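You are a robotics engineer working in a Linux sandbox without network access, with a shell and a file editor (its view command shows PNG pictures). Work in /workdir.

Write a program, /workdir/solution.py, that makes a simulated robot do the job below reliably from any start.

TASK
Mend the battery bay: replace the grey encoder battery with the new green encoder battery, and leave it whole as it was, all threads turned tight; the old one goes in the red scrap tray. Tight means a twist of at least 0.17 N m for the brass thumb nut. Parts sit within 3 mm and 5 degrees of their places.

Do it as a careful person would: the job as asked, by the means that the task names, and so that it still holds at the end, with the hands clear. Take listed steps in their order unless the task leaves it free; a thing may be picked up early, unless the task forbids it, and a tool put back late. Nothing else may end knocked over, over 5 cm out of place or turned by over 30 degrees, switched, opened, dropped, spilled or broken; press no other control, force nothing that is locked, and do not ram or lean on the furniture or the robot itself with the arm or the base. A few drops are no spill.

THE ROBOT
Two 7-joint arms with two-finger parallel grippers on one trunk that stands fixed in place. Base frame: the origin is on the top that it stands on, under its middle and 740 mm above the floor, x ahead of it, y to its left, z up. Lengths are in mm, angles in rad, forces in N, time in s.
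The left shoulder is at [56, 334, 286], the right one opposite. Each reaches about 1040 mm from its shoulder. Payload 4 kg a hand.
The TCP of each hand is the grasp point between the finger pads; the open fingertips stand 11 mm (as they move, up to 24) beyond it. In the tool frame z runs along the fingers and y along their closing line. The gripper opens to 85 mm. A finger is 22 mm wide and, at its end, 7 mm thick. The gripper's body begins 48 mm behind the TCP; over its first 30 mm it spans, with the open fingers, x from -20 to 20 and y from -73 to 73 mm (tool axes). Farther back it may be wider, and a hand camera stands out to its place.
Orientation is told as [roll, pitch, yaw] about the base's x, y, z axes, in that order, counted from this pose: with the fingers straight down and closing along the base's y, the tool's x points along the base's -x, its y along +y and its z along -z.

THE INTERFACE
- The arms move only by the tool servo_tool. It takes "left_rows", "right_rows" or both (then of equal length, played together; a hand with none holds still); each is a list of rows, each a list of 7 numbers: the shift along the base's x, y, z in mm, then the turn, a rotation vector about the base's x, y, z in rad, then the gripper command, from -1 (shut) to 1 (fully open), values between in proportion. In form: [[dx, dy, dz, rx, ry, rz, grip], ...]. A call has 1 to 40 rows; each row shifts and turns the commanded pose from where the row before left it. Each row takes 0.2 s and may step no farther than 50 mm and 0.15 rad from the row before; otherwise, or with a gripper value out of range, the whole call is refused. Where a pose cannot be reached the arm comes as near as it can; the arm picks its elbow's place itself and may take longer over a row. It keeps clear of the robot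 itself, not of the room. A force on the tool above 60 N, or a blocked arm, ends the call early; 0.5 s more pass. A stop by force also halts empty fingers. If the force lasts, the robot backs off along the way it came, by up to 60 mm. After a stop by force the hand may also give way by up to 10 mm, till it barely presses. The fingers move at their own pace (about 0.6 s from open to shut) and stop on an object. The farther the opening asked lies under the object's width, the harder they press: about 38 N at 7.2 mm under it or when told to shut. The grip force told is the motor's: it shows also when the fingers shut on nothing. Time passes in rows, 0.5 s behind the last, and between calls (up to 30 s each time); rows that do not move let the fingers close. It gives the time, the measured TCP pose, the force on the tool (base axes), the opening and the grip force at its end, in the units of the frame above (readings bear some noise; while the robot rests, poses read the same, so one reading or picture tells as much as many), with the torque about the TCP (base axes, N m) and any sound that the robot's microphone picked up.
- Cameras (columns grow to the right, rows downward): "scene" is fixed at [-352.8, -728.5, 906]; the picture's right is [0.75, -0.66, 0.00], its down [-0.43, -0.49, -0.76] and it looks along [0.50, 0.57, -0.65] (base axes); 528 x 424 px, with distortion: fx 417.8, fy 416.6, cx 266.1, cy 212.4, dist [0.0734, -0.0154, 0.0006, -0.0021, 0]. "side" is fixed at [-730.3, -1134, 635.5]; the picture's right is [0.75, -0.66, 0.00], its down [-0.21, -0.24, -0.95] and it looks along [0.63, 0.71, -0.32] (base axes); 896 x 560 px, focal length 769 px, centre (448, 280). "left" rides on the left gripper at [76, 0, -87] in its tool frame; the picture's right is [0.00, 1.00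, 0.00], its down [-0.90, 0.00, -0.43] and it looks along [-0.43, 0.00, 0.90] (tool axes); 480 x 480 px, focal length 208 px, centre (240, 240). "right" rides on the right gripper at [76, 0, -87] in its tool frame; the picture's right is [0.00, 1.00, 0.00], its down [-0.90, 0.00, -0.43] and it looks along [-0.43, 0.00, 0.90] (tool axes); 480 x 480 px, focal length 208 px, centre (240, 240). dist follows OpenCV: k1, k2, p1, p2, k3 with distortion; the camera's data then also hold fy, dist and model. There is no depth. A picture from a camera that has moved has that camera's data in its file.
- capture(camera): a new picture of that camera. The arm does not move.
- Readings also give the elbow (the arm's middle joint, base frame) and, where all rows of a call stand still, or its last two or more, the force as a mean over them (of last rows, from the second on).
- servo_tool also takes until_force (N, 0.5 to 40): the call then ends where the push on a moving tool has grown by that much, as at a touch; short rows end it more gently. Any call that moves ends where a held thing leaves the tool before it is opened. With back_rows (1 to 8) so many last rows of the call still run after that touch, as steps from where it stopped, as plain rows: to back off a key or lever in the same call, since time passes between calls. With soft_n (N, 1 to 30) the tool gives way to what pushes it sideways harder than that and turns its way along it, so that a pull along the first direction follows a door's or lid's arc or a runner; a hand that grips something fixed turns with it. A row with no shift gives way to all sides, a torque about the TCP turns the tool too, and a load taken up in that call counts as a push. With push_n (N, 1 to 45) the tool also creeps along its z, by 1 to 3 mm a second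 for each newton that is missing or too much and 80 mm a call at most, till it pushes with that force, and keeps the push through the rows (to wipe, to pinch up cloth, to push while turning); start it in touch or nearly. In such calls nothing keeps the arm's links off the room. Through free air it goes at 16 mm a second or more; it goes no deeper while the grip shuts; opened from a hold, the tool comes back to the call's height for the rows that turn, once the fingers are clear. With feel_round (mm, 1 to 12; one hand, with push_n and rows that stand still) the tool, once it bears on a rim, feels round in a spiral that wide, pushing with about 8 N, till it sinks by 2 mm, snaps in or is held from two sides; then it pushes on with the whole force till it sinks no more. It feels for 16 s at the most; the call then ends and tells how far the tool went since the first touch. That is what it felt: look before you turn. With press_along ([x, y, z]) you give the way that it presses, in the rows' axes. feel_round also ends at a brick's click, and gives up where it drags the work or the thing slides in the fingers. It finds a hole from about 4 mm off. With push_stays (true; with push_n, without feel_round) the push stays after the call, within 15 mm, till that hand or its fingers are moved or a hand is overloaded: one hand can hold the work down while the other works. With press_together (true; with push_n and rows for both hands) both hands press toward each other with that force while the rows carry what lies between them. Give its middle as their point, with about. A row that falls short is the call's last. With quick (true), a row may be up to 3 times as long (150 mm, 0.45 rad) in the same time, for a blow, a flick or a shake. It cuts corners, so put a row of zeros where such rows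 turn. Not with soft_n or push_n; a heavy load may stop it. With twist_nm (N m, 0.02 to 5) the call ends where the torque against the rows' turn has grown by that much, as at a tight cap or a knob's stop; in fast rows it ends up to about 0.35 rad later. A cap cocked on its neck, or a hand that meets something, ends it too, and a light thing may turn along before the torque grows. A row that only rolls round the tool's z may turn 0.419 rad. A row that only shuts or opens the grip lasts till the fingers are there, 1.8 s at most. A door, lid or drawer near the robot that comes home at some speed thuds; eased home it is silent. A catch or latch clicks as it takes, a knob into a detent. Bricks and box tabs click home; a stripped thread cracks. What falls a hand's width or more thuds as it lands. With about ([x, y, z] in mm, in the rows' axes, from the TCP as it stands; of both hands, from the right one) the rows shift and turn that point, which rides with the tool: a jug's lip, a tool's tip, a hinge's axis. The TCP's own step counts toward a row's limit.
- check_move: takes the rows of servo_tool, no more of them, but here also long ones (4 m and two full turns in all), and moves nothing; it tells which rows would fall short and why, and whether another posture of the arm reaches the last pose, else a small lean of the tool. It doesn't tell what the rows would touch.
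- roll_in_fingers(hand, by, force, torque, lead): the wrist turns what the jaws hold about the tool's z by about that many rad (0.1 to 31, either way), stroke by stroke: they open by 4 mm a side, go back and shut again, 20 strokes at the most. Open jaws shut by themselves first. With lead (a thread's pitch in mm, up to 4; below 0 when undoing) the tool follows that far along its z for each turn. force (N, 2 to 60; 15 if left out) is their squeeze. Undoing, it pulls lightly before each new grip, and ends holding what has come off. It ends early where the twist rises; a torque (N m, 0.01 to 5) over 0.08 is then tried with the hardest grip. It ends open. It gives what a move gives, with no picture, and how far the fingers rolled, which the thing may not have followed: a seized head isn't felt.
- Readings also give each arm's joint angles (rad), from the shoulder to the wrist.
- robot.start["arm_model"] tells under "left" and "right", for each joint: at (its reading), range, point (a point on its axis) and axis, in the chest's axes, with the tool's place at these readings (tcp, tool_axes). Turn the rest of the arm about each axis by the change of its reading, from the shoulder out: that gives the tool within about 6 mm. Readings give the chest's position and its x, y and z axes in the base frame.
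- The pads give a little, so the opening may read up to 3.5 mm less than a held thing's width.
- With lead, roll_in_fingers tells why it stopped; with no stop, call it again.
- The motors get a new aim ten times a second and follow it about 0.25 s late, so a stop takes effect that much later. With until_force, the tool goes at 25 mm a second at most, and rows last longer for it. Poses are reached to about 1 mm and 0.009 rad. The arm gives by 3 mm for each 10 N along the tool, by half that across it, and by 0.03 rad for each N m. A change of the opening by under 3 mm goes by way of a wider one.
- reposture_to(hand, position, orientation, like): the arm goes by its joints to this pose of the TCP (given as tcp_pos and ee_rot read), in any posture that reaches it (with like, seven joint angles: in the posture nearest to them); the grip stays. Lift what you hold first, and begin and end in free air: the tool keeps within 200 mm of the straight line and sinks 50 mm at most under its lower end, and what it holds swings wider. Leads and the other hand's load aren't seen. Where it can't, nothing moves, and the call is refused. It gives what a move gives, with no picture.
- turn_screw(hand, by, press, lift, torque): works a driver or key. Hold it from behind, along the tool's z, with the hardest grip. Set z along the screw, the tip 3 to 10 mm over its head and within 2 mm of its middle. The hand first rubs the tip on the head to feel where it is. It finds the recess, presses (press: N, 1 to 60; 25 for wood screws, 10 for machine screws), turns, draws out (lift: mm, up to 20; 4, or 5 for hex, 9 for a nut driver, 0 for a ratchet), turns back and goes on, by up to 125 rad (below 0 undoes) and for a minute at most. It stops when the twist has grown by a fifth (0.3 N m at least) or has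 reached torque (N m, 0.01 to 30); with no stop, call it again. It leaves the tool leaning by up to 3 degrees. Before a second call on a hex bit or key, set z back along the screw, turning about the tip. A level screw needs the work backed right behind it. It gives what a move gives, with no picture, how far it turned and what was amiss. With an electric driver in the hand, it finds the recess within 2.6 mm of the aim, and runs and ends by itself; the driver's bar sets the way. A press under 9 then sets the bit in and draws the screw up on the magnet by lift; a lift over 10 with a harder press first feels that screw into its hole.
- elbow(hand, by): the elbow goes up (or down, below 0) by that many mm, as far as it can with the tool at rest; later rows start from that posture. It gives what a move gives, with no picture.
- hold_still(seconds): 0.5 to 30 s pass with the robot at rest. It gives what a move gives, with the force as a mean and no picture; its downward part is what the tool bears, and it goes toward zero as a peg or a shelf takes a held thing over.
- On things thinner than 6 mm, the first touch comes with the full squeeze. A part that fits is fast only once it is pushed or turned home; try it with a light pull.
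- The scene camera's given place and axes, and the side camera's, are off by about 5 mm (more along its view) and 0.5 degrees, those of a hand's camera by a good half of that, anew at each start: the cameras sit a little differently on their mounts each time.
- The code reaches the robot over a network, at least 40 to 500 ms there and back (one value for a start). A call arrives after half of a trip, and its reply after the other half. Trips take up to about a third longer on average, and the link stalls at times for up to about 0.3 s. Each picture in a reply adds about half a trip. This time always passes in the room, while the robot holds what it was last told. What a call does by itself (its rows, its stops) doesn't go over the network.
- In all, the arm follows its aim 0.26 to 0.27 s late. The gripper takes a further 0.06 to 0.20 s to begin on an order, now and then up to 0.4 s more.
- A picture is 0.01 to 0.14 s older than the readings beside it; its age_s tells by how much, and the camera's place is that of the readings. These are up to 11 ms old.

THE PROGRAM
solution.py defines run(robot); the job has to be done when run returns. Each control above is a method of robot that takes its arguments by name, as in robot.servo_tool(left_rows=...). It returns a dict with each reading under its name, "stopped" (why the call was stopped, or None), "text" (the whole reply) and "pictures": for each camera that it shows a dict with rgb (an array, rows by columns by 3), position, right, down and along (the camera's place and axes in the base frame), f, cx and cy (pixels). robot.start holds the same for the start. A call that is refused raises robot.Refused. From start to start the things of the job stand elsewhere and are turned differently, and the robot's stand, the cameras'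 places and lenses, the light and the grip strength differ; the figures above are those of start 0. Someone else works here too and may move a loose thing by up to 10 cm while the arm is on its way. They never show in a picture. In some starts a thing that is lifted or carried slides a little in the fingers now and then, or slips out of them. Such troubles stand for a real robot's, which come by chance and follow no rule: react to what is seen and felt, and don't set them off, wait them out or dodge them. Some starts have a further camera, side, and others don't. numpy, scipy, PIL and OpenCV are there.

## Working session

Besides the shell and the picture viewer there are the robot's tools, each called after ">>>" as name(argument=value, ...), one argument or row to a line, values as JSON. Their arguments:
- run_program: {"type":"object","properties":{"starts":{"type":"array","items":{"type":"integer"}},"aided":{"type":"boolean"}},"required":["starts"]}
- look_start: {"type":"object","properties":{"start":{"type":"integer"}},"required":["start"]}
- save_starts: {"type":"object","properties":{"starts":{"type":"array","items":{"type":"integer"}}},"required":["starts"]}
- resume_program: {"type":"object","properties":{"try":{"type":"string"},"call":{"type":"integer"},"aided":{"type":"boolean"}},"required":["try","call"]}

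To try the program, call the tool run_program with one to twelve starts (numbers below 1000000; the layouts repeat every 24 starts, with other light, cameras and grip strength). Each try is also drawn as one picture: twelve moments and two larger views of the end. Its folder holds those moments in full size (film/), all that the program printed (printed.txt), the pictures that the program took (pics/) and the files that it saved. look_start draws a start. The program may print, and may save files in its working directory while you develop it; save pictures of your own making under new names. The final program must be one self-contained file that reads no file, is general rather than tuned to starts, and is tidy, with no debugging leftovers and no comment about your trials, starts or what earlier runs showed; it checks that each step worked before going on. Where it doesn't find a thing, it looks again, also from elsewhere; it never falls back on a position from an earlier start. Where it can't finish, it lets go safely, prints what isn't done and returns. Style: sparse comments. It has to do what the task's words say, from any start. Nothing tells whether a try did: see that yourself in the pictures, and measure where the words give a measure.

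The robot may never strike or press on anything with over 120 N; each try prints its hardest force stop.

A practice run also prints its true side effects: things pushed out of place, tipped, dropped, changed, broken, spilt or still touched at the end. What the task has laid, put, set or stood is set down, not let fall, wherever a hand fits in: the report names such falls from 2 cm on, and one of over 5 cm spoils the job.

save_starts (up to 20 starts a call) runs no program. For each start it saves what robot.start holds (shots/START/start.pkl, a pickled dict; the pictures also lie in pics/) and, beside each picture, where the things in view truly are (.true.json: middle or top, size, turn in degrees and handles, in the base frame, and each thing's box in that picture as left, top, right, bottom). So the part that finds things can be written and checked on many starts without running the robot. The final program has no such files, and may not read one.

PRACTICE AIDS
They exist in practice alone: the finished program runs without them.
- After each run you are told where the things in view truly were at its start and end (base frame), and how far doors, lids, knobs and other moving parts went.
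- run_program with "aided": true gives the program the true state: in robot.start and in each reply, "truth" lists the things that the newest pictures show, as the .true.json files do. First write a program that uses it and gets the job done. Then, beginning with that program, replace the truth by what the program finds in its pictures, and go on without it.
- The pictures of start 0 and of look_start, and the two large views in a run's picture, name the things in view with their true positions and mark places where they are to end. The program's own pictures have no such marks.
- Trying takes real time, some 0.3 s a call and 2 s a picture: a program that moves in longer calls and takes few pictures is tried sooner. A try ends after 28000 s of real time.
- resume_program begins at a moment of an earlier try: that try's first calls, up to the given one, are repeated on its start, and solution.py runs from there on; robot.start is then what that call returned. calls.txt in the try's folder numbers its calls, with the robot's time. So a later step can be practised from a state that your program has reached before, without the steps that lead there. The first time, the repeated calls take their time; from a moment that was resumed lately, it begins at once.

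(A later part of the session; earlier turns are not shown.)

```bash
cd /workdir/dev; wc -l p*.py; cat build.sh; cat p4_job.py
```

```text
   373 p1_geo.py
   330 p2_see.py
   375 p3_arm.py
   478 p4_job.py
    19 pk.py
  1556 prog.py
  3131 total
#!/bin/bash
cd /workdir/dev
cat p1_geo.py p2_see.py p3_arm.py p4_job.py > prog.py
if [ "$1" = dev ]; then cat prog.py tail.py $2 > ../solution.py; else cp prog.py ../solution.py; fi
python3 -c "import ast;ast.parse(open('../solution.py').read())" && wc -l prog.py


# ---------------------------------------------------------------- the job

STATIONS = [(150, 740, 400, 0), (180, 520, 410, -45), (215, 330, 420, -90), (165, 120, 340, 180)]
OVERVIEWS = [(150, -90, 280, 180), (110, 0, 280, 150), (120, -150, 300, 130)]
THREAD_TURNS = 6.0
GENTLE_SQUEEZE = 2.4
NUT_OPEN, NUT_LIGHT, NUT_HARD, NUT_RIM = 34.0, 18.5, 13.0, 17.0

# Ways to lay a thing down, with their costs; from a tipped one it settles on its base.
LAYINGS = [[(UPRIGHT, 0)],
           [(frame(roll=tip), 0) for tip in (-30, 30)] + [(frame(pitch=tip), 0) for tip in (-30, 30)],
           [(frame(roll=tip), abs(tip) / 4) for tip in (-105, -90, 90, 105)],
           [(frame(pitch=tip), abs(tip) / 2) for tip in (-105, -90, 90, 105)],
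           [(UPSIDE_DOWN, 0)]]


class Job:
    def __init__(self, robot):
        self.troubles = (Setback, robot.Refused)
        self.arms = [Arm(robot, "right"), Arm(robot, "left")]
        self.arm = None
        self.aim = None
        self.stations = {}
        self.nuts = [Nut("right thumb nut", 1), Nut("left thumb nut", -1)]
        self.cover, self.tray = Cover("cover"), Tray("scrap tray")
        self.old, self.new = Battery("grey battery", GREY), Battery("green battery", GREEN, "green")
        self.cell = Cell(self.arms, [*self.nuts, self.cover, self.old, self.new, self.tray])
        for thing in (*self.nuts, self.cover, self.old):
            thing.seated = True

    def steps(self):
        return ([(f"find the bay with the {arm.name} hand", self.survey, arm) for arm in self.arms]
                + [(f"find the {thing.name}", self.locate, thing) for thing in (self.new, self.tray)]
                + [(f"take off the {nut.name}", self.remove_nut, nut) for nut in self.nuts]
                + [("take off the cover", self.take_off, self.cover),
                   ("put the grey battery in the scrap tray", self.scrap, self.old),
                   ("fit the green battery", self.fit_battery, self.new),
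                   ("refit the cover", self.fit_cover, self.cover)]
                + [(f"refit and tighten the {nut.name}", self.fit_nut, nut) for nut in self.nuts]
                + [("check the scrap tray", self.check_scrap, self.old)])

    def persist(self, step, subject):
        self.cell.tried.clear()
        for _ in range(16):
            self.aim = None
            try:
                return step(subject)
            except self.troubles as trouble:
                print(f"Setback: {trouble}")
                if self.aim is not None:
                    self.cell.tried.append((self.aim, getattr(trouble, "penalty", Setback.penalty)))
                self.draw_back()
        raise Failure("too many setbacks")

    def draw_back(self):
        with suppress(*self.troubles):
            self.arm.rise(step=10)

    # ------------------------------------------------------------ getting about

    def walk(self, arm, last):
        """Swing an arm from station to station between its resting place and the bench."""
        stations = [arm.mirrored(*station) for station in STATIONS]
        if arm not in self.stations:
            x, y = arm.pose[:2, 3]
            arm.move(upright((min(x - 30, 260), y, 400), heading(arm.pose)), tolerance=8)
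            self.stations[arm] = int(np.argmin([distance(arm.pose, station) for station in stations]))
            arm.swing(stations[self.stations[arm]])
        while self.stations[arm] != last:
            self.stations[arm] += 1 if last > self.stations[arm] else -1
            arm.swing(stations[self.stations[arm]])

    def rest(self, arm):
        if arm is self.arm and self.cell.leaflet:
            self.travel(arm.mirrored(*STATIONS[-1]))
        self.walk(arm, 0)

    def use(self, arm):
        if arm is not self.arm:
            self.rest(self.arms[arm is self.arms[0]])
            self.arm = arm
        self.walk(arm, len(STATIONS) - 1)
        if arm.bay is not None:
            self.cell.bay = arm.bay
            for thing in self.cell.things:
                if thing.seated:
                    thing.pose = arm.bay @ thing.seat

    def travel(self, goal):
        """Go to a hovering pose, making the turn on the spot wherever there is room for it."""
        arm = self.arm
        arm.rise()
        if distance(arm.pose, goal) < 12 and angle(arm.pose, goal) < 12 and abs(arm.joints[2]) < 0.25:
            return arm.move(goal)
        turn, stops = self.cell.route(arm, arm.pose, goal)
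        arm.glide(turn[0], tolerance=5)
        if len(turn) > 2:
            arm.swing(turn[-1])
        for stop in stops:
            arm.glide(stop)

    # ------------------------------------------------------------ looking

    def survey(self, arm):
        self.use(arm)
        views = [arm.look()]
        for overview in OVERVIEWS:
            arm.move(arm.mirrored(*overview))
            views.append(arm.look())
            bay = sight_bay(views[::-1])
            if bay is not None:
                break
        else:
            raise Setback("the battery bay was not seen")
        x, y = bay[0, 3], bay[1, 3] * arm.side
        for go, *where in ((arm.move, x, y, 160, 180), (arm.swing, x, y - 30, 150, 90), (arm.move, x + 10, y, 150, 0)):
            go(arm.mirrored(*where))
            views.append(arm.look())
        arm.mount, arm.bay = calibrate(views[1:], bay, self.nuts)
        views[0].remount(arm.mount)
        self.cell.leaflet = sight_leaflet(views[:-2])
        self.use(arm)
        for view in views:
            self.notice(view)

    def sight(self, thing, view):
        """The best match of a thing in a view; one that has fallen may lie any way up, and on top of others."""
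        twins = [other.pose for other in self.cell.things
                 if other is not thing and type(other) is type(thing) and other.pose is not None]

        def allowed(place):
            return (on_bench(place) and not self.cell.leaflet.hides(view.eye, place)
                    and all(rod_gap(twin[:3, 3], place, view.eye, 0) > 18 for twin in twins))

        floors = [thing.seat[2, 3] - thing.resting(UPRIGHT)[2, 3]] if thing.seated else [0.0]
        if thing is self.cover and thing.fallen:
            floors = BAY_LEVELS
        match = best_match(sight_upright(view, thing, allowed, floor) for floor in floors)
        if thing.parts and not thing.seated and (thing.fallen or not thing.hue):
            drawn = self.cell.search(view, thing)
            if drawn.agreement > FAIR and (match.pose is None or drawn.pose[2, 2] < 0.9
                                           or distance(drawn.pose, match.pose) > 3.5):
                match = drawn
        pose = match.pose
        if pose is not None:
            pose = thing.like(pose, thing.last_pose)
        if thing is self.new and match.agreement > GOOD and pose[2, 2] > 0.9 and label_sense(view, pose) < -0.06:
            pose = slid(pose, 0, 0, 180)
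        return match._replace(pose=pose)

    def notice(self, view):
        """Keep track of the things that lie about; tells whether one of them has been moved."""
        moved = False
        for thing in (self.new, self.tray):
            if not thing.seated and not thing.fallen and thing is not self.arm.load:
                match = self.sight(thing, view)
                if match.agreement > GOOD:
                    moved |= thing.pose is None or distance(match.pose, thing.pose) > 10
                    thing.pose = match.pose
        return moved

    def confirm(self, thing):
        """Look again at a loose thing that the hand is above."""
        before = thing.pose
        thing.pose = self.sight(thing, self.arm.look()).pose
        if thing.pose is None or distance(before, thing.pose) > 7 or angle(before, thing.pose) > 12:
            raise Setback(f"the {thing.name} is not where it was")

    def look_round(self):
        """Views of the bench, first from where the hand is."""
        x = self.cell.bay[0, 3]
        for arm in sorted(self.arms, key=lambda arm: arm is not self.arm):
            self.use(arm)
            yield arm.look()
            lookouts = [arm.mirrored(*lookout) for lookout in (
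                (x, -120, 170, 90), (x, 0, 170, 90), (x, 0, 200, 180), (x, -150, 200, 180), (x, -150, 200, 0),
                (x, 0, 200, 0), (30, -160, 170, 90), (x + 60, -250, 200, 90))]
            while lookouts:
                lookouts.sort(key=lambda lookout: distance(arm.pose, lookout) + angle(arm.pose, lookout))
                lookout = lookouts.pop(0)
                if self.cell.rooms(arm, lookout[None], 85)[0] > 10:
                    self.travel(lookout)
                    yield arm.look()

    def locate(self, thing):
        """Look round for a thing whose place is not known."""
        if thing.pose is not None:
            return
        best = NO_MATCH
        for view in self.look_round():
            best = max(best, self.sight(thing, view), key=lambda match: match.agreement)
            if best.agreement > GOOD:
                break
        if best.agreement < GOOD and thing.parts and not thing.fallen:
            thing.lose()
            raise Setback(f"the {thing.name} was not seen standing on the bench")
        if best.pose is None:
            raise Failure(f"the {thing.name} is nowhere to be seen")
        thing.pose = best.pose

    # ------------------------------------------------------------ handling

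    def descend(self, hand):
        """Bring the open fingers down round a thing."""
        self.arm.move(backed(hand, 24), tolerance=2.0, step=5, until_force=10)
        if not self.arm.touch(hand, force=6, step=3):
            self.arm.move(hand, tolerance=0.9)
        elif distance(self.arm.pose, hand) > 6:
            raise Setback("the fingers met something on their way down")

    def take(self, thing, arm, grasp):
        self.use(arm)
        self.aim = thing.pose @ grasp.hand
        arm.grip(grasp.width + FINGER_ROOM)
        self.travel(hovering(self.aim))
        if not thing.seated:
            self.confirm(thing)
            arm.move(backed(thing.pose @ grasp.hand, 40), step=5, until_force=10)
            self.confirm(thing)
        thing.views.clear()
        self.descend(thing.pose @ grasp.hand)
        miss = (inv(thing.pose @ grasp.hand) @ arm.pose)[:3, 3] * [1, 0, 1]
        arm.grip(grasp.width - 10)
        if abs(arm.width - grasp.width) > 4:
            arm.grip(grasp.width + FINGER_ROOM)
            raise Setback(f"the fingers did not get the {thing.name}")
        self.lift(thing, grasp._replace(hand=grasp.hand @ frame(miss)))

    def lift(self, thing, grasp):
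        arm, seated = self.arm, thing.seated
        arm.load, arm.grasp, thing.seated = thing, grasp, False
        if seated and arm.touch(raised(arm.pose, thing.entry), force=25, step=3):
            raise Setback(f"the {thing.name} did not come free")
        arm.grip(arm.width - GENTLE_SQUEEZE)
        arm.rise()

    def pick(self, thing, targets):
        """Get hold of the thing in a way that suits one of the targets; tells whether there is such a way."""
        arm = self.arm
        if arm.load is thing:
            return self.cell.choose_target(arm, thing, arm.grasp, arm.pose, targets)[1] is not None
        self.locate(thing)
        plan = self.cell.choose_grasp(thing, targets, arm)
        if plan:
            self.take(thing, *plan)
        return plan is not None

    def release(self):
        arm = self.arm
        arm.load.pose, arm.load = arm.pose @ inv(arm.grasp.hand), None
        arm.grip(arm.grasp.width + FINGER_ROOM)

    def carry(self, targets):
        """Carry the load to above one of the targets, and give that one."""
        arm = self.arm
        target = self.cell.choose_target(arm, arm.load, arm.grasp, arm.pose, targets)[1]
        if target is None:
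            raise Setback(f"there is no room to put the {arm.load.name} down")
        self.aim = target @ arm.grasp.hand
        self.travel(hovering(self.aim))
        return target

    def set_down(self, targets):
        arm, thing = self.arm, self.arm.load
        target = self.carry(targets)
        hand = target @ arm.grasp.hand
        if self.notice(arm.look()):
            raise Setback("something on the bench has been moved")
        arm.move(backed(hand, 36), step=20)
        if not arm.touch(backed(hand, -8), step=2) or distance(arm.pose, hand) > 14:
            raise Setback(f"the {thing.name} did not come down where it should")
        self.release()
        thing.pose = target
        arm.rise()
        thing.pose = self.sight(thing, arm.look()).pose

    def relay(self, thing):
        """Put a thing on a free spot, as nearly upright as a grasp allows; tells whether one does."""
        for cramped, attitudes in itertools.product((False, True), LAYINGS if thing.fallen else LAYINGS[:1]):
            spots = self.cell.spots(thing, attitudes, cramped)
            if self.pick(thing, spots):
                self.set_down(spots)
                return True
        return False

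    def lay_aside(self, thing):
        if self.relay(thing):
            return
        for other in [] if self.arm.load else (*self.nuts, self.cover, self.new):
            loose = other is not thing and not other.seated and other.pose is not None
            if loose and distance(other.pose, thing.pose) < 110 and self.relay(other):
                raise Setback(f"the {other.name} was in the way of the {thing.name}")
        raise Failure(f"no hand fits round the {thing.name}")

    def take_off(self, thing):
        self.lay_aside(thing)
        self.locate(thing)

    def fetch(self, thing, targets):
        """Pick a thing up for the targets, first laying it down in a better way if need be."""
        for _ in range(4):
            if self.pick(thing, targets):
                return
            self.lay_aside(thing)
            self.cell.tried.append((self.aim, Setback.penalty))
        raise Setback(f"the {thing.name} still lies awkwardly")

    def seats(self, thing, yaws=(0,)):
        return Targets(np.array([self.cell.bay @ thing.seat @ frame(yaw=yaw) for yaw in yaws]), np.zeros(len(yaws)), 0)

    def insert(self, targets, short=0.0):
        """Lower the load into its seat, feeling for it where it catches, until it is that short of home."""
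        arm, thing = self.arm, self.arm.load
        hand = self.carry(targets) @ arm.grasp.hand
        arm.move(raised(hand, thing.entry), tolerance=0.8, step=10)
        arm.grip(arm.width - 6.5)
        arm.touch(raised(hand, short - 4), force=4)
        for attempt in range(5):
            if attempt:
                arm.servo([STILL] * 3, push_n=8, feel_round=4)
            if arm.pose[2, 3] < hand[2, 3] + short + 2 or (thing is self.new and "heard: snap" in arm.text):
                return
        self.lay_aside(thing)
        raise Setback(f"the {thing.name} did not go in and needs a new grip")

    # ------------------------------------------------------------ the thumb nuts

    def stroke(self, nut, sense, squeeze, step=11.3, **options):
        """Take a new grip on a nut on its stud and give it half a turn; sense 1 undoes it."""
        arm = self.arm
        middle = upright(nut.pose[:3, 3] + [0, 0, nut.grip_depth + nut.rise], 90 * arm.side)
        arm.grip(NUT_OPEN)
        if distance(arm.pose, middle) > 12 or abs(arm.joints[2]) > 0.9:
            self.travel(hovering(middle))
            self.descend(middle)
        arm.servo(rolls(-90 * sense - wrap(heading(arm.pose) - heading(middle))))
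        arm.move(slid(middle, 0, 0, -90 * sense), tolerance=1.2)
        arm.grip(squeeze)
        if abs(arm.width - 2 * nut.half[0]) > 3.5:
            if arm.width < squeeze + 1:
                nut.lose()
            arm.grip(NUT_OPEN)
            raise Setback(f"the fingers did not get the {nut.name}")
        arm.servo(rolls(180 * sense, step), **options)
        nut.rise = np.clip(nut.rise + sense * PITCH / 2, 0, THREAD_TURNS * PITCH)

    def remove_nut(self, nut):
        arm = self.arm
        for count in range(24 if nut.seated else 0):
            self.stroke(nut, 1, NUT_LIGHT if count else NUT_HARD, twist_nm=0.8)
            if count >= 2 * THREAD_TURNS and not arm.touch(raised(arm.pose, 5), force=6, step=1):
                self.lift(nut, nut.plain_grasp(arm.side))
                break
        if nut.seated:
            raise Failure(f"the {nut.name} does not come off")
        self.take_off(nut)

    def start_nut(self, nut):
        self.fetch(nut, self.seats(nut, range(0, 360, 30)))
        arm = self.arm
        self.insert(self.seats(nut, [90 * arm.side - 90 - heading(self.cell.bay)]), short=THREAD_TURNS * PITCH)
        arm.servo(rolls(90) + rolls(-180), push_n=4)
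        arm.load, nut.seated, nut.pose, nut.rise = None, True, self.cell.bay @ nut.seat, THREAD_TURNS * PITCH

    def fit_nut(self, nut):
        if not nut.seated:
            self.start_nut(nut)
        arm = self.arm
        for count in range(20):
            self.stroke(nut, -1, NUT_LIGHT, 11.3 if nut.rise > PITCH else 7, twist_nm=0.12,
                        **({"push_n": 4} if count < 2 else {}))
            if arm.stopped and nut.rise < 2 * PITCH and self.tighten():
                if abs(self.standing_proud(nut)) < 2.5:
                    return self.draw_back()
                break
        nut.fallen = True
        self.remove_nut(nut)
        raise Setback(f"the {nut.name} did not run down as it should")

    def standing_proud(self, nut):
        """Feel how far the rim of a nut is above where it belongs."""
        arm = self.arm
        top = upright(nut.pose[:3, 3] + [0, 0, nut.half[2] + fingertip(NUT_RIM)], heading(arm.pose))
        arm.move(raised(top, 10), tolerance=1, step=10)
        arm.grip(NUT_RIM)
        arm.touch(raised(top, -4), force=3, step=1)
        proud = arm.pose[2, 3] - top[2, 3]
        arm.move(raised(top, 10), step=10)
        return proud

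    def tighten(self):
        """Turn the gripped nut on in small steps until it takes the twist asked for."""
        arm, twists = self.arm, [0.0] * 3
        arm.grip(NUT_HARD)
        while np.mean(twists[-3:]) < TIGHT_NM and wrap(heading(arm.pose) - 90 * arm.side) > -110:
            arm.servo(rolls(-2.0))
            twists.append(arm.torque[2])
        arm.grip(NUT_OPEN)
        return np.mean(twists[-3:]) >= TIGHT_NM

    # ------------------------------------------------------------ the batteries and the cover

    def in_tray(self, battery):
        self.locate(self.tray)
        middle = self.cell.floor(self.tray.pose[:3, 3], battery).place
        poses = frame(middle, heading(self.tray.pose)) @ level_poses((0, 0, 0), 12, 12, range(0, 360, 30))
        poses = np.vstack([poses @ battery.resting(attitude)
                           for attitude in (UPRIGHT, ON_SIDE, inv(ON_SIDE), ON_END, inv(ON_END), UPSIDE_DOWN)])
        return Targets(poses, norm(poses[:, :3, 3] - middle, axis=1) / 2 - 5 * (poses[:, 2, 2] - 1), 45)

    def scrapped(self, battery):
        return battery.pose is not None and (abs(inv(self.tray.pose) @ battery.pose)[:3, 3] < [42, 37, 22]).all()

    def scrap(self, battery):
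        self.fetch(battery, self.in_tray(battery))
        self.set_down(self.in_tray(battery))
        self.locate(battery)
        if not self.scrapped(battery):
            raise Setback(f"the {battery.name} is not in the scrap tray")

    def check_scrap(self, battery):
        for view in self.look_round() if self.scrapped(battery) else []:
            if self.cell.in_sight(view, battery.pose[None, :3, 3] + [0, 0, 12], battery)[0]:
                self.notice(view)
                battery.pose = self.sight(battery, view).pose
                self.locate(battery)
                break
        if not self.scrapped(battery):
            self.scrap(battery)

    def leave_seated(self, thing):
        self.release()
        seat = self.cell.bay @ thing.seat
        thing.seated, thing.pose = True, seat
        self.arm.move(raised(hovering(self.arm.pose), 15), step=10)
        seen = self.sight(thing, self.arm.look()).pose
        if seen is None or distance(seen, seat) > 4 or angle(thing.like(seen, seat), seat) > 5:
            thing.lose()
            raise Setback(f"the {thing.name} is not in its place")

    def fit_battery(self, battery):
        self.fetch(battery, self.seats(battery))
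        self.insert(self.seats(battery))
        self.arm.servo([STILL] * 6, push_n=18)
        self.leave_seated(battery)

    def fit_cover(self, cover):
        self.fetch(cover, self.seats(cover))
        self.insert(self.seats(cover))
        self.leave_seated(cover)

    def finish(self):
        """Put down whatever is still held and take the hands away."""
        arm = self.arm
        with suppress(Failure, *self.troubles):
            if arm.load:
                self.lay_aside(arm.load)
        with suppress(*self.troubles):
            if arm.load:
                arm.touch(at_height(arm.pose, 20), step=4)
                self.release()
            self.rest(arm)


def run(robot):
    job = Job(robot)
    steps = job.steps()
    try:
        while steps:
            job.persist(*steps[0][1:])
            steps.pop(0)
        print("The battery bay is mended.")
    except Failure as failure:
        print(f"Stopped: {failure}. Not done: {'; '.join(step[0] for step in steps)}.")
    finally:
        job.finish()
```

```bash
cd /workdir/dev; cat p1_geo.py
```

```text
"""Mend the battery bay: swap the encoder battery, refit the cover and tighten both thumb nuts.

Lengths are in mm and angles in degrees unless named otherwise; poses are 4 x 4 matrices.
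"""
import itertools
from contextlib import suppress
from copy import copy
from typing import NamedTuple

import cv2
import numpy as np
from numpy.linalg import inv, norm
from scipy.ndimage import map_coordinates
from scipy.optimize import least_squares, minimize
from scipy.spatial.transform import Rotation

TIGHT_NM = 0.34
PITCH = 1.0
STUD_SPACING = 112.0
FINGER_WIDTH = 22.0
TRAVEL_Z = 152.0
BENCH_MIDDLE, BENCH_DEPTH = 105.0, 335.0
DOWN = np.diag([-1.0, 1.0, -1.0, 1.0])


class Setback(Exception):
    """A step went wrong in a way that another try may mend; the penalty counts against the pose aimed at."""
    penalty = 6


class OutOfReach(Setback):
    penalty = 50


class Failure(Exception):
    """The job cannot be finished."""


# ---------------------------------------------------------------- geometry

def frame(place=(0, 0, 0), yaw=0.0, pitch=0.0, roll=0.0):
    pose = np.eye(4)
    pose[:3, :3] = Rotation.from_euler("xyz", [roll, pitch, yaw], degrees=True).as_matrix()
    pose[:3, 3] = place
    return pose


def upright(place, yaw):
    return frame(place, yaw) @ DOWN


def shifted(pose, by):
    return frame(by) @ pose


def raised(pose, by):
    return shifted(pose, (0, 0, by))


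def at_height(pose, z):
    return raised(pose, z - pose[2, 3])


def backed(hand, by):
    return hand @ frame((0, 0, -by))


def hovering(hand):
    """The hand drawn back and up to the height at which it travels."""
    return shifted(hand, max(0.0, TRAVEL_Z - hand[2, 3]) * np.r_[-0.7 * hand[:2, 2], 1])


def apply(pose, points):
    """The points under a pose, or under each of a stack of poses."""
    moved = np.asarray(points, float) @ np.swapaxes(pose[..., :3, :3], -1, -2)
    return moved + (pose[:3, 3] if pose.ndim == 2 else pose[:, None, :3, 3])


def wrap(angle):
    return (angle + 180) % 360 - 180


def heading(pose):
    return np.degrees(np.arctan2(-pose[..., 0, 1], pose[..., 1, 1]))


def lean(hand):
    return np.degrees(np.arccos(np.clip(-hand[..., 2, 2], -1, 1)))


def turn_between(a, b):
    return Rotation.from_matrix(b[:3, :3] @ a[:3, :3].T).as_rotvec()


def distance(a, b):
    return norm(a[:3, 3] - b[:3, 3])


def angle(a, b):
    return np.degrees(norm(turn_between(a, b)))


def between(a, b):
    """Closely spaced poses on the straight way from a to b."""
    share = np.linspace(0, 1, 2 + int(max(distance(a, b) / 12, angle(a, b) / 8)))[:, None]
    poses = np.tile(np.eye(4), (len(share), 1, 1))
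    poses[:, :3, :3] = Rotation.from_rotvec(share * turn_between(a, b)).as_matrix() @ a[:3, :3]
    poses[:, :3, 3] = a[:3, 3] + share * (b[:3, 3] - a[:3, 3])
    return poses


def ring(radius, z, count=32):
    a = np.arange(count) * 2 * np.pi / count
    return np.c_[radius * np.cos(a), radius * np.sin(a), np.full(count, float(z))]


def slab(length, width, low, high, radius=0.0):
    return np.vstack([ring(radius, z, 12 if radius else 1) + [x * (length / 2 - radius), y * (width / 2 - radius), 0]
                      for x in (-1, 1) for y in (-1, 1) for z in (low, high)])


def rectangle_edges(length, width, z, spacing=3.0):
    """Rows of point and direction along a level rectangle."""
    xs = np.linspace(2 - length / 2, length / 2 - 2, int(length / spacing))
    ys = np.linspace(2 - width / 2, width / 2 - 2, int(width / spacing * 1.5))
    return np.array([[x, s * width / 2, z, 1, 0, 0] for s in (-1, 1) for x in xs]
                    + [[s * length / 2, y, z, 0, 1, 0] for s in (-1, 1) for y in ys])


def circle_edges(x, z, radius):
    unit = ring(1, 0, 24)
    return np.c_[unit * radius + [x, 0, z], -unit[:, 1], unit[:, 0], unit[:, 2]]


def slid(pose, x, y, yaw):
    """The pose shifted and turned about the vertical through it."""
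    return frame(pose[:3, 3] + [x, y, 0], yaw) @ shifted(pose, -pose[:3, 3])


def level_poses(place, span, step, yaws):
    shifts = np.arange(-span, span + 0.1, step)
    offsets = np.array([(x, y, 0) for x in shifts for y in shifts])
    poses = np.repeat([frame(place, yaw) for yaw in yaws], len(offsets), 0)
    poses[:, :3, 3] += np.tile(offsets, (len(yaws), 1))
    return poses


def on_bench(places):
    return (places[..., 0] > -80) & (places[..., 0] < BENCH_DEPTH) & (abs(places[..., 1]) < 400)


def outside(*excesses):
    return np.sqrt(sum(np.maximum(excess, 0) ** 2 for excess in excesses)) + np.minimum(np.max(excesses, 0), 0)


def box_gap(points, pose, half):
    offset = points - pose[:3, 3]
    return outside(*(abs(offset @ pose[:3, i]) - half[i] for i in range(3)))


def rod_gap(points, a, b, radius):
    length, offset = norm(np.subtract(b, a)), points - np.add(a, b) / 2
    along = offset @ np.subtract(b, a) / length
    return outside(np.sqrt(abs(offset ** 2 @ np.ones(3) - along ** 2)) - radius, abs(along) - length / 2)


def fingertip(opening):
    """How far the fingertips stand beyond the TCP."""
    return np.sqrt(57.15 ** 2 - (opening / 2 - 5.3) ** 2) - 33.0


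def hand_balls(opening):
    """The hand as rows of x, y, z and radius in the tool frame."""
    y, tip = opening / 2, fingertip(opening)
    finger = [(7.5, y + 3.5, tip - 3.5, 3.7), (0, y + 3.5, tip - 3.5, 3.7), (6, y + 5, tip - 13, 5),
              (5, y + 6, tip - 24, 6.5), (4, y + 10, tip - 39, 10), (5, y + 18, tip - 57, 15),
              (8, 52 + y / 4, y / 2.5 - 88, 12), (0, 20, -70, 22)]
    balls = [(a * x, b * y, z, r) for x, y, z, r in finger for a in (-1, 1) for b in (-1, 1)]
    balls += [(0, 0, z, 39) for z in range(-100, -280, -30)] + [(0, 0, -310, 56), (74, 0, -104, 23)]
    return np.array(balls + [(52, y, -150, 18) for y in (-32, 0, 32)])


# ---------------------------------------------------------------- the things

BLACK, WHITE, STEEL, BENCH = (0.33, 0.33, 0.33), (1.15, 1.15, 1.15), (0.75, 0.76, 0.79), (0.9, 0.9, 0.9)
GREY, GREEN, BRASS = (0.64, 0.65, 0.68), (0.34, 0.68, 0.42), (0.8, 0.6, 0.2)
RED, BLUE, DULL_BRASS = (0.75, 0.24, 0.22), (0.22, 0.32, 0.6), (0.45, 0.34, 0.12)
UPRIGHT, ON_SIDE, ON_END, UPSIDE_DOWN = frame(), frame(roll=90), frame(pitch=90), frame(roll=180)


class Floor(NamedTuple):
    place: np.ndarray
    colour: tuple


class Grasp(NamedTuple):
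    hand: np.ndarray
    width: float
    cost: float


class Targets(NamedTuple):
    poses: np.ndarray
    costs: np.ndarray
    lean: float
    taken_again: bool = False
    cramped: bool = False


class Thing:
    """A loose thing. Its origin is the middle of the block that the fingers take it by.

    The outline is that of its part with the given hue. Its parts are convex and stacked along its z.
    Each attitude comes with the turn after which it looks the same again. Others can lie on its deck.
    The grain is the step in which it is sought.
    """
    half = None
    hue = None
    outline = None
    parts = None
    attitudes = None
    deck = None
    symmetry = 180
    grain = 2.0
    grip_depth = 19.0
    plain_turn = 90
    closing_axes = [frame(yaw=yaw) for yaw in (0, 180)]

    def __init__(self, name):
        self.name = name
        self.last_pose = UPRIGHT
        self.located = False
        self.seated = False
        self.fallen = False
        self.views = []

    @property
    def pose(self):
        return self.last_pose if self.located else None

    @pose.setter
    def pose(self, pose):
        self.located = pose is not None
        if self.located:
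            self.last_pose = pose

    def lose(self):
        self.pose, self.seated, self.fallen, self.views = None, False, True, []

    def boxes(self):
        return [(np.eye(4), self.half)]

    def corners(self):
        """Points spread over the thing's outside."""
        return np.vstack([apply(pose, list(itertools.product(*[np.linspace(-h, h, 2 + int(h / 12)) for h in half])))
                          for pose, half in self.boxes()])

    def resting(self, pose, floor=0.0):
        return raised(pose, floor - apply(pose, self.corners())[:, 2].min())

    def like(self, pose, other):
        """Of the poses in which the thing looks the same, the one nearest to another."""
        return min((pose @ frame(yaw=yaw) for yaw in range(0, 360, self.symmetry)), key=lambda same: angle(same, other))

    def width(self, axis):
        return 2 * norm(self.half * axis)

    def spin(self, grasp):
        """A turn that changes nothing about the thing but lines it up with a grasp."""
        return UPRIGHT

    def plain_grasp(self, side):
        """The upright grasp with which the arm of that side best seats the thing."""
        hand = backed(upright((0, 0, 0), 90 + self.plain_turn * side), self.grip_depth)
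        return Grasp(hand, self.width(hand[:3, 1]), 0)

    def grasps(self, pose, pitches=(0, 15, -15, 30, -30, 45, -45), cramped=False):
        """Ways to take the thing at a pose, with the hand in its frame; if cramped, also skewed and off centre."""
        axes = [turn for turn in self.closing_axes if abs((pose @ turn)[2, 1]) < 0.3]
        skews, offsets = ((0, 22, -22), (0, 0.2, -0.2, 0.37, -0.37)) if cramped else ((0,), (0,))
        for turn, pitch, skew, offset in itertools.product(axes, (0,) if self.seated else pitches, skews, offsets):
            hand = inv(pose) @ frame(pose[:3, 3], heading(pose @ turn) + skew, pitch) @ DOWN
            width = self.width(turn[:3, 1])
            hand = hand @ frame((offset * self.width(hand[:3, 0]), 0, -self.grip_depth))
            corners = apply(hand, [(side * FINGER_WIDTH / 2, 0, fingertip(width)) for side in (-1, 1)])
            sunk = max(2 - self.half[2] - (corners @ pose[2, :3]).min(), 0)
            away = pose[2, :3] if abs(pose[2, 2]) > 0.9 else hand[:3, 2] / (pose @ hand)[2, 2]
            if sunk < 6.5:
                yield Grasp(shifted(hand, sunk * away), width,
                            (abs(pitch) + abs(skew)) / 6 + width / 10 + 10 * abs(offset))


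class Nut(Thing):
    half = np.array([12.0, 12.0, 8.0])
    hue = "brass"
    symmetry = 2
    grain = 1.0
    parts = [(ring(3, -8.1), DULL_BRASS), (np.vstack([ring(7.5, -8), ring(7.5, -3)]), BRASS),
             (np.vstack([ring(12.5, -3), ring(12.5, 7), ring(11.5, 8)]), BRASS), (ring(3, 8.1), DULL_BRASS)]
    attitudes = [(UPRIGHT, 2), (ON_SIDE, 360), (UPSIDE_DOWN, 2)]
    outline = np.vstack([ring(12.9, -5), ring(12.9, 6.3), ring(11.3, 8)])
    closing_axes = [frame(yaw=yaw) for yaw in range(0, 360, 30)] + [ON_SIDE, inv(ON_SIDE)]
    entry = 18.0

    def __init__(self, name, side):
        super().__init__(name)
        self.seat = frame((side * STUD_SPACING / 2, 0, 90))
        self.rise = 0.0

    def corners(self):
        return np.vstack([ring(7.5, -8, 8), ring(12.5, -3, 8), ring(12.5, 8, 8)])

    def spin(self, grasp):
        return frame(yaw=90 - heading(grasp.hand)) if abs(grasp.hand[2, 1]) < 0.5 else UPRIGHT


class Battery(Thing):
    half = np.array([26.0, 15.0, 12.5])
    outline = np.vstack([slab(52.4, 30.4, -3.3, 8.3, 4.5), slab(49.8, 27.8, 8.3, 11.3, 3.2),
                         slab(43.8, 21.8, 11.3, 12.7)])
    shell = np.vstack([slab(46, 24, -6, 12.5), slab(50, 28, -5, 11.6, 2), slab(52, 30, -3, 9.5, 3)])
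    attitudes = [(UPRIGHT, 180), (ON_SIDE, 360), (ON_END, 360), (UPSIDE_DOWN, 180)]
    grip_depth = 22.0
    plain_turn = 0
    closing_axes = [frame(yaw=yaw) for yaw in range(0, 360, 90)] + [ON_SIDE, inv(ON_SIDE)]
    seat = frame((0, 0, 62.5))
    entry = 12.0

    def __init__(self, name, colour, hue=None):
        super().__init__(name)
        self.hue = hue
        self.parts = [(slab(52, 30, -12.5, -6), BLACK), (self.shell, colour), (slab(40, 19, 12.5, 12.6), WHITE)]


class Cover(Thing):
    half = np.array([17.0, 7.0, 7.0])
    edges = np.vstack([rectangle_edges(140, 46, -7, 4.0), circle_edges(-STUD_SPACING / 2, -7, 3.6),
                       circle_edges(STUD_SPACING / 2, -7, 3.6)])
    deck = (-9.5, (70.0, 23.0, 2.5), STEEL)
    seat = frame((0, 0, 89))
    entry = 22.0

    def boxes(self):
        return super().boxes() + [(frame((0, 0, -9.5)), np.array([70.0, 23.0, 2.5]))]


class Tray(Thing):
    half = np.array([60.0, 55.0, 12.5])
    hue = "red"
    outline = slab(121, 111, -10.5, 11, 10)
    deck = (-10.5, (60.0, 55.0, 2.0), RED)

    def boxes(self):
        walls = [(frame((s * 57.5, 0, 0)), np.array([2.5, 55, 12.5])) for s in (-1, 1)]
        walls += [(frame((0, s * 52.5, 0)), np.array([60, 2.5, 12.5])) for s in (-1, 1)]
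        return walls


class Leaflet:
    """The leaning card behind the bay; its frame has x into the card and z up its slope."""
    slope = 18.0
    half = np.array([40.0, 230.0, 140.0])

    def __init__(self, x, y, yaw):
        self.foot = frame((x, 0, 0), yaw) @ frame((0, y, 0), pitch=self.slope)
        self.pose = self.foot @ frame((self.half[0], 0, self.half[2]))

    def hides(self, eye, point):
        a, b = apply(inv(self.foot), [eye, point])
        if a[0] * b[0] >= 0:
            return False
        hit = a + (b - a) * a[0] / (a[0] - b[0])
        return abs(hit[1]) < self.half[1] - 15 and hit[2] < 2 * self.half[2]
```

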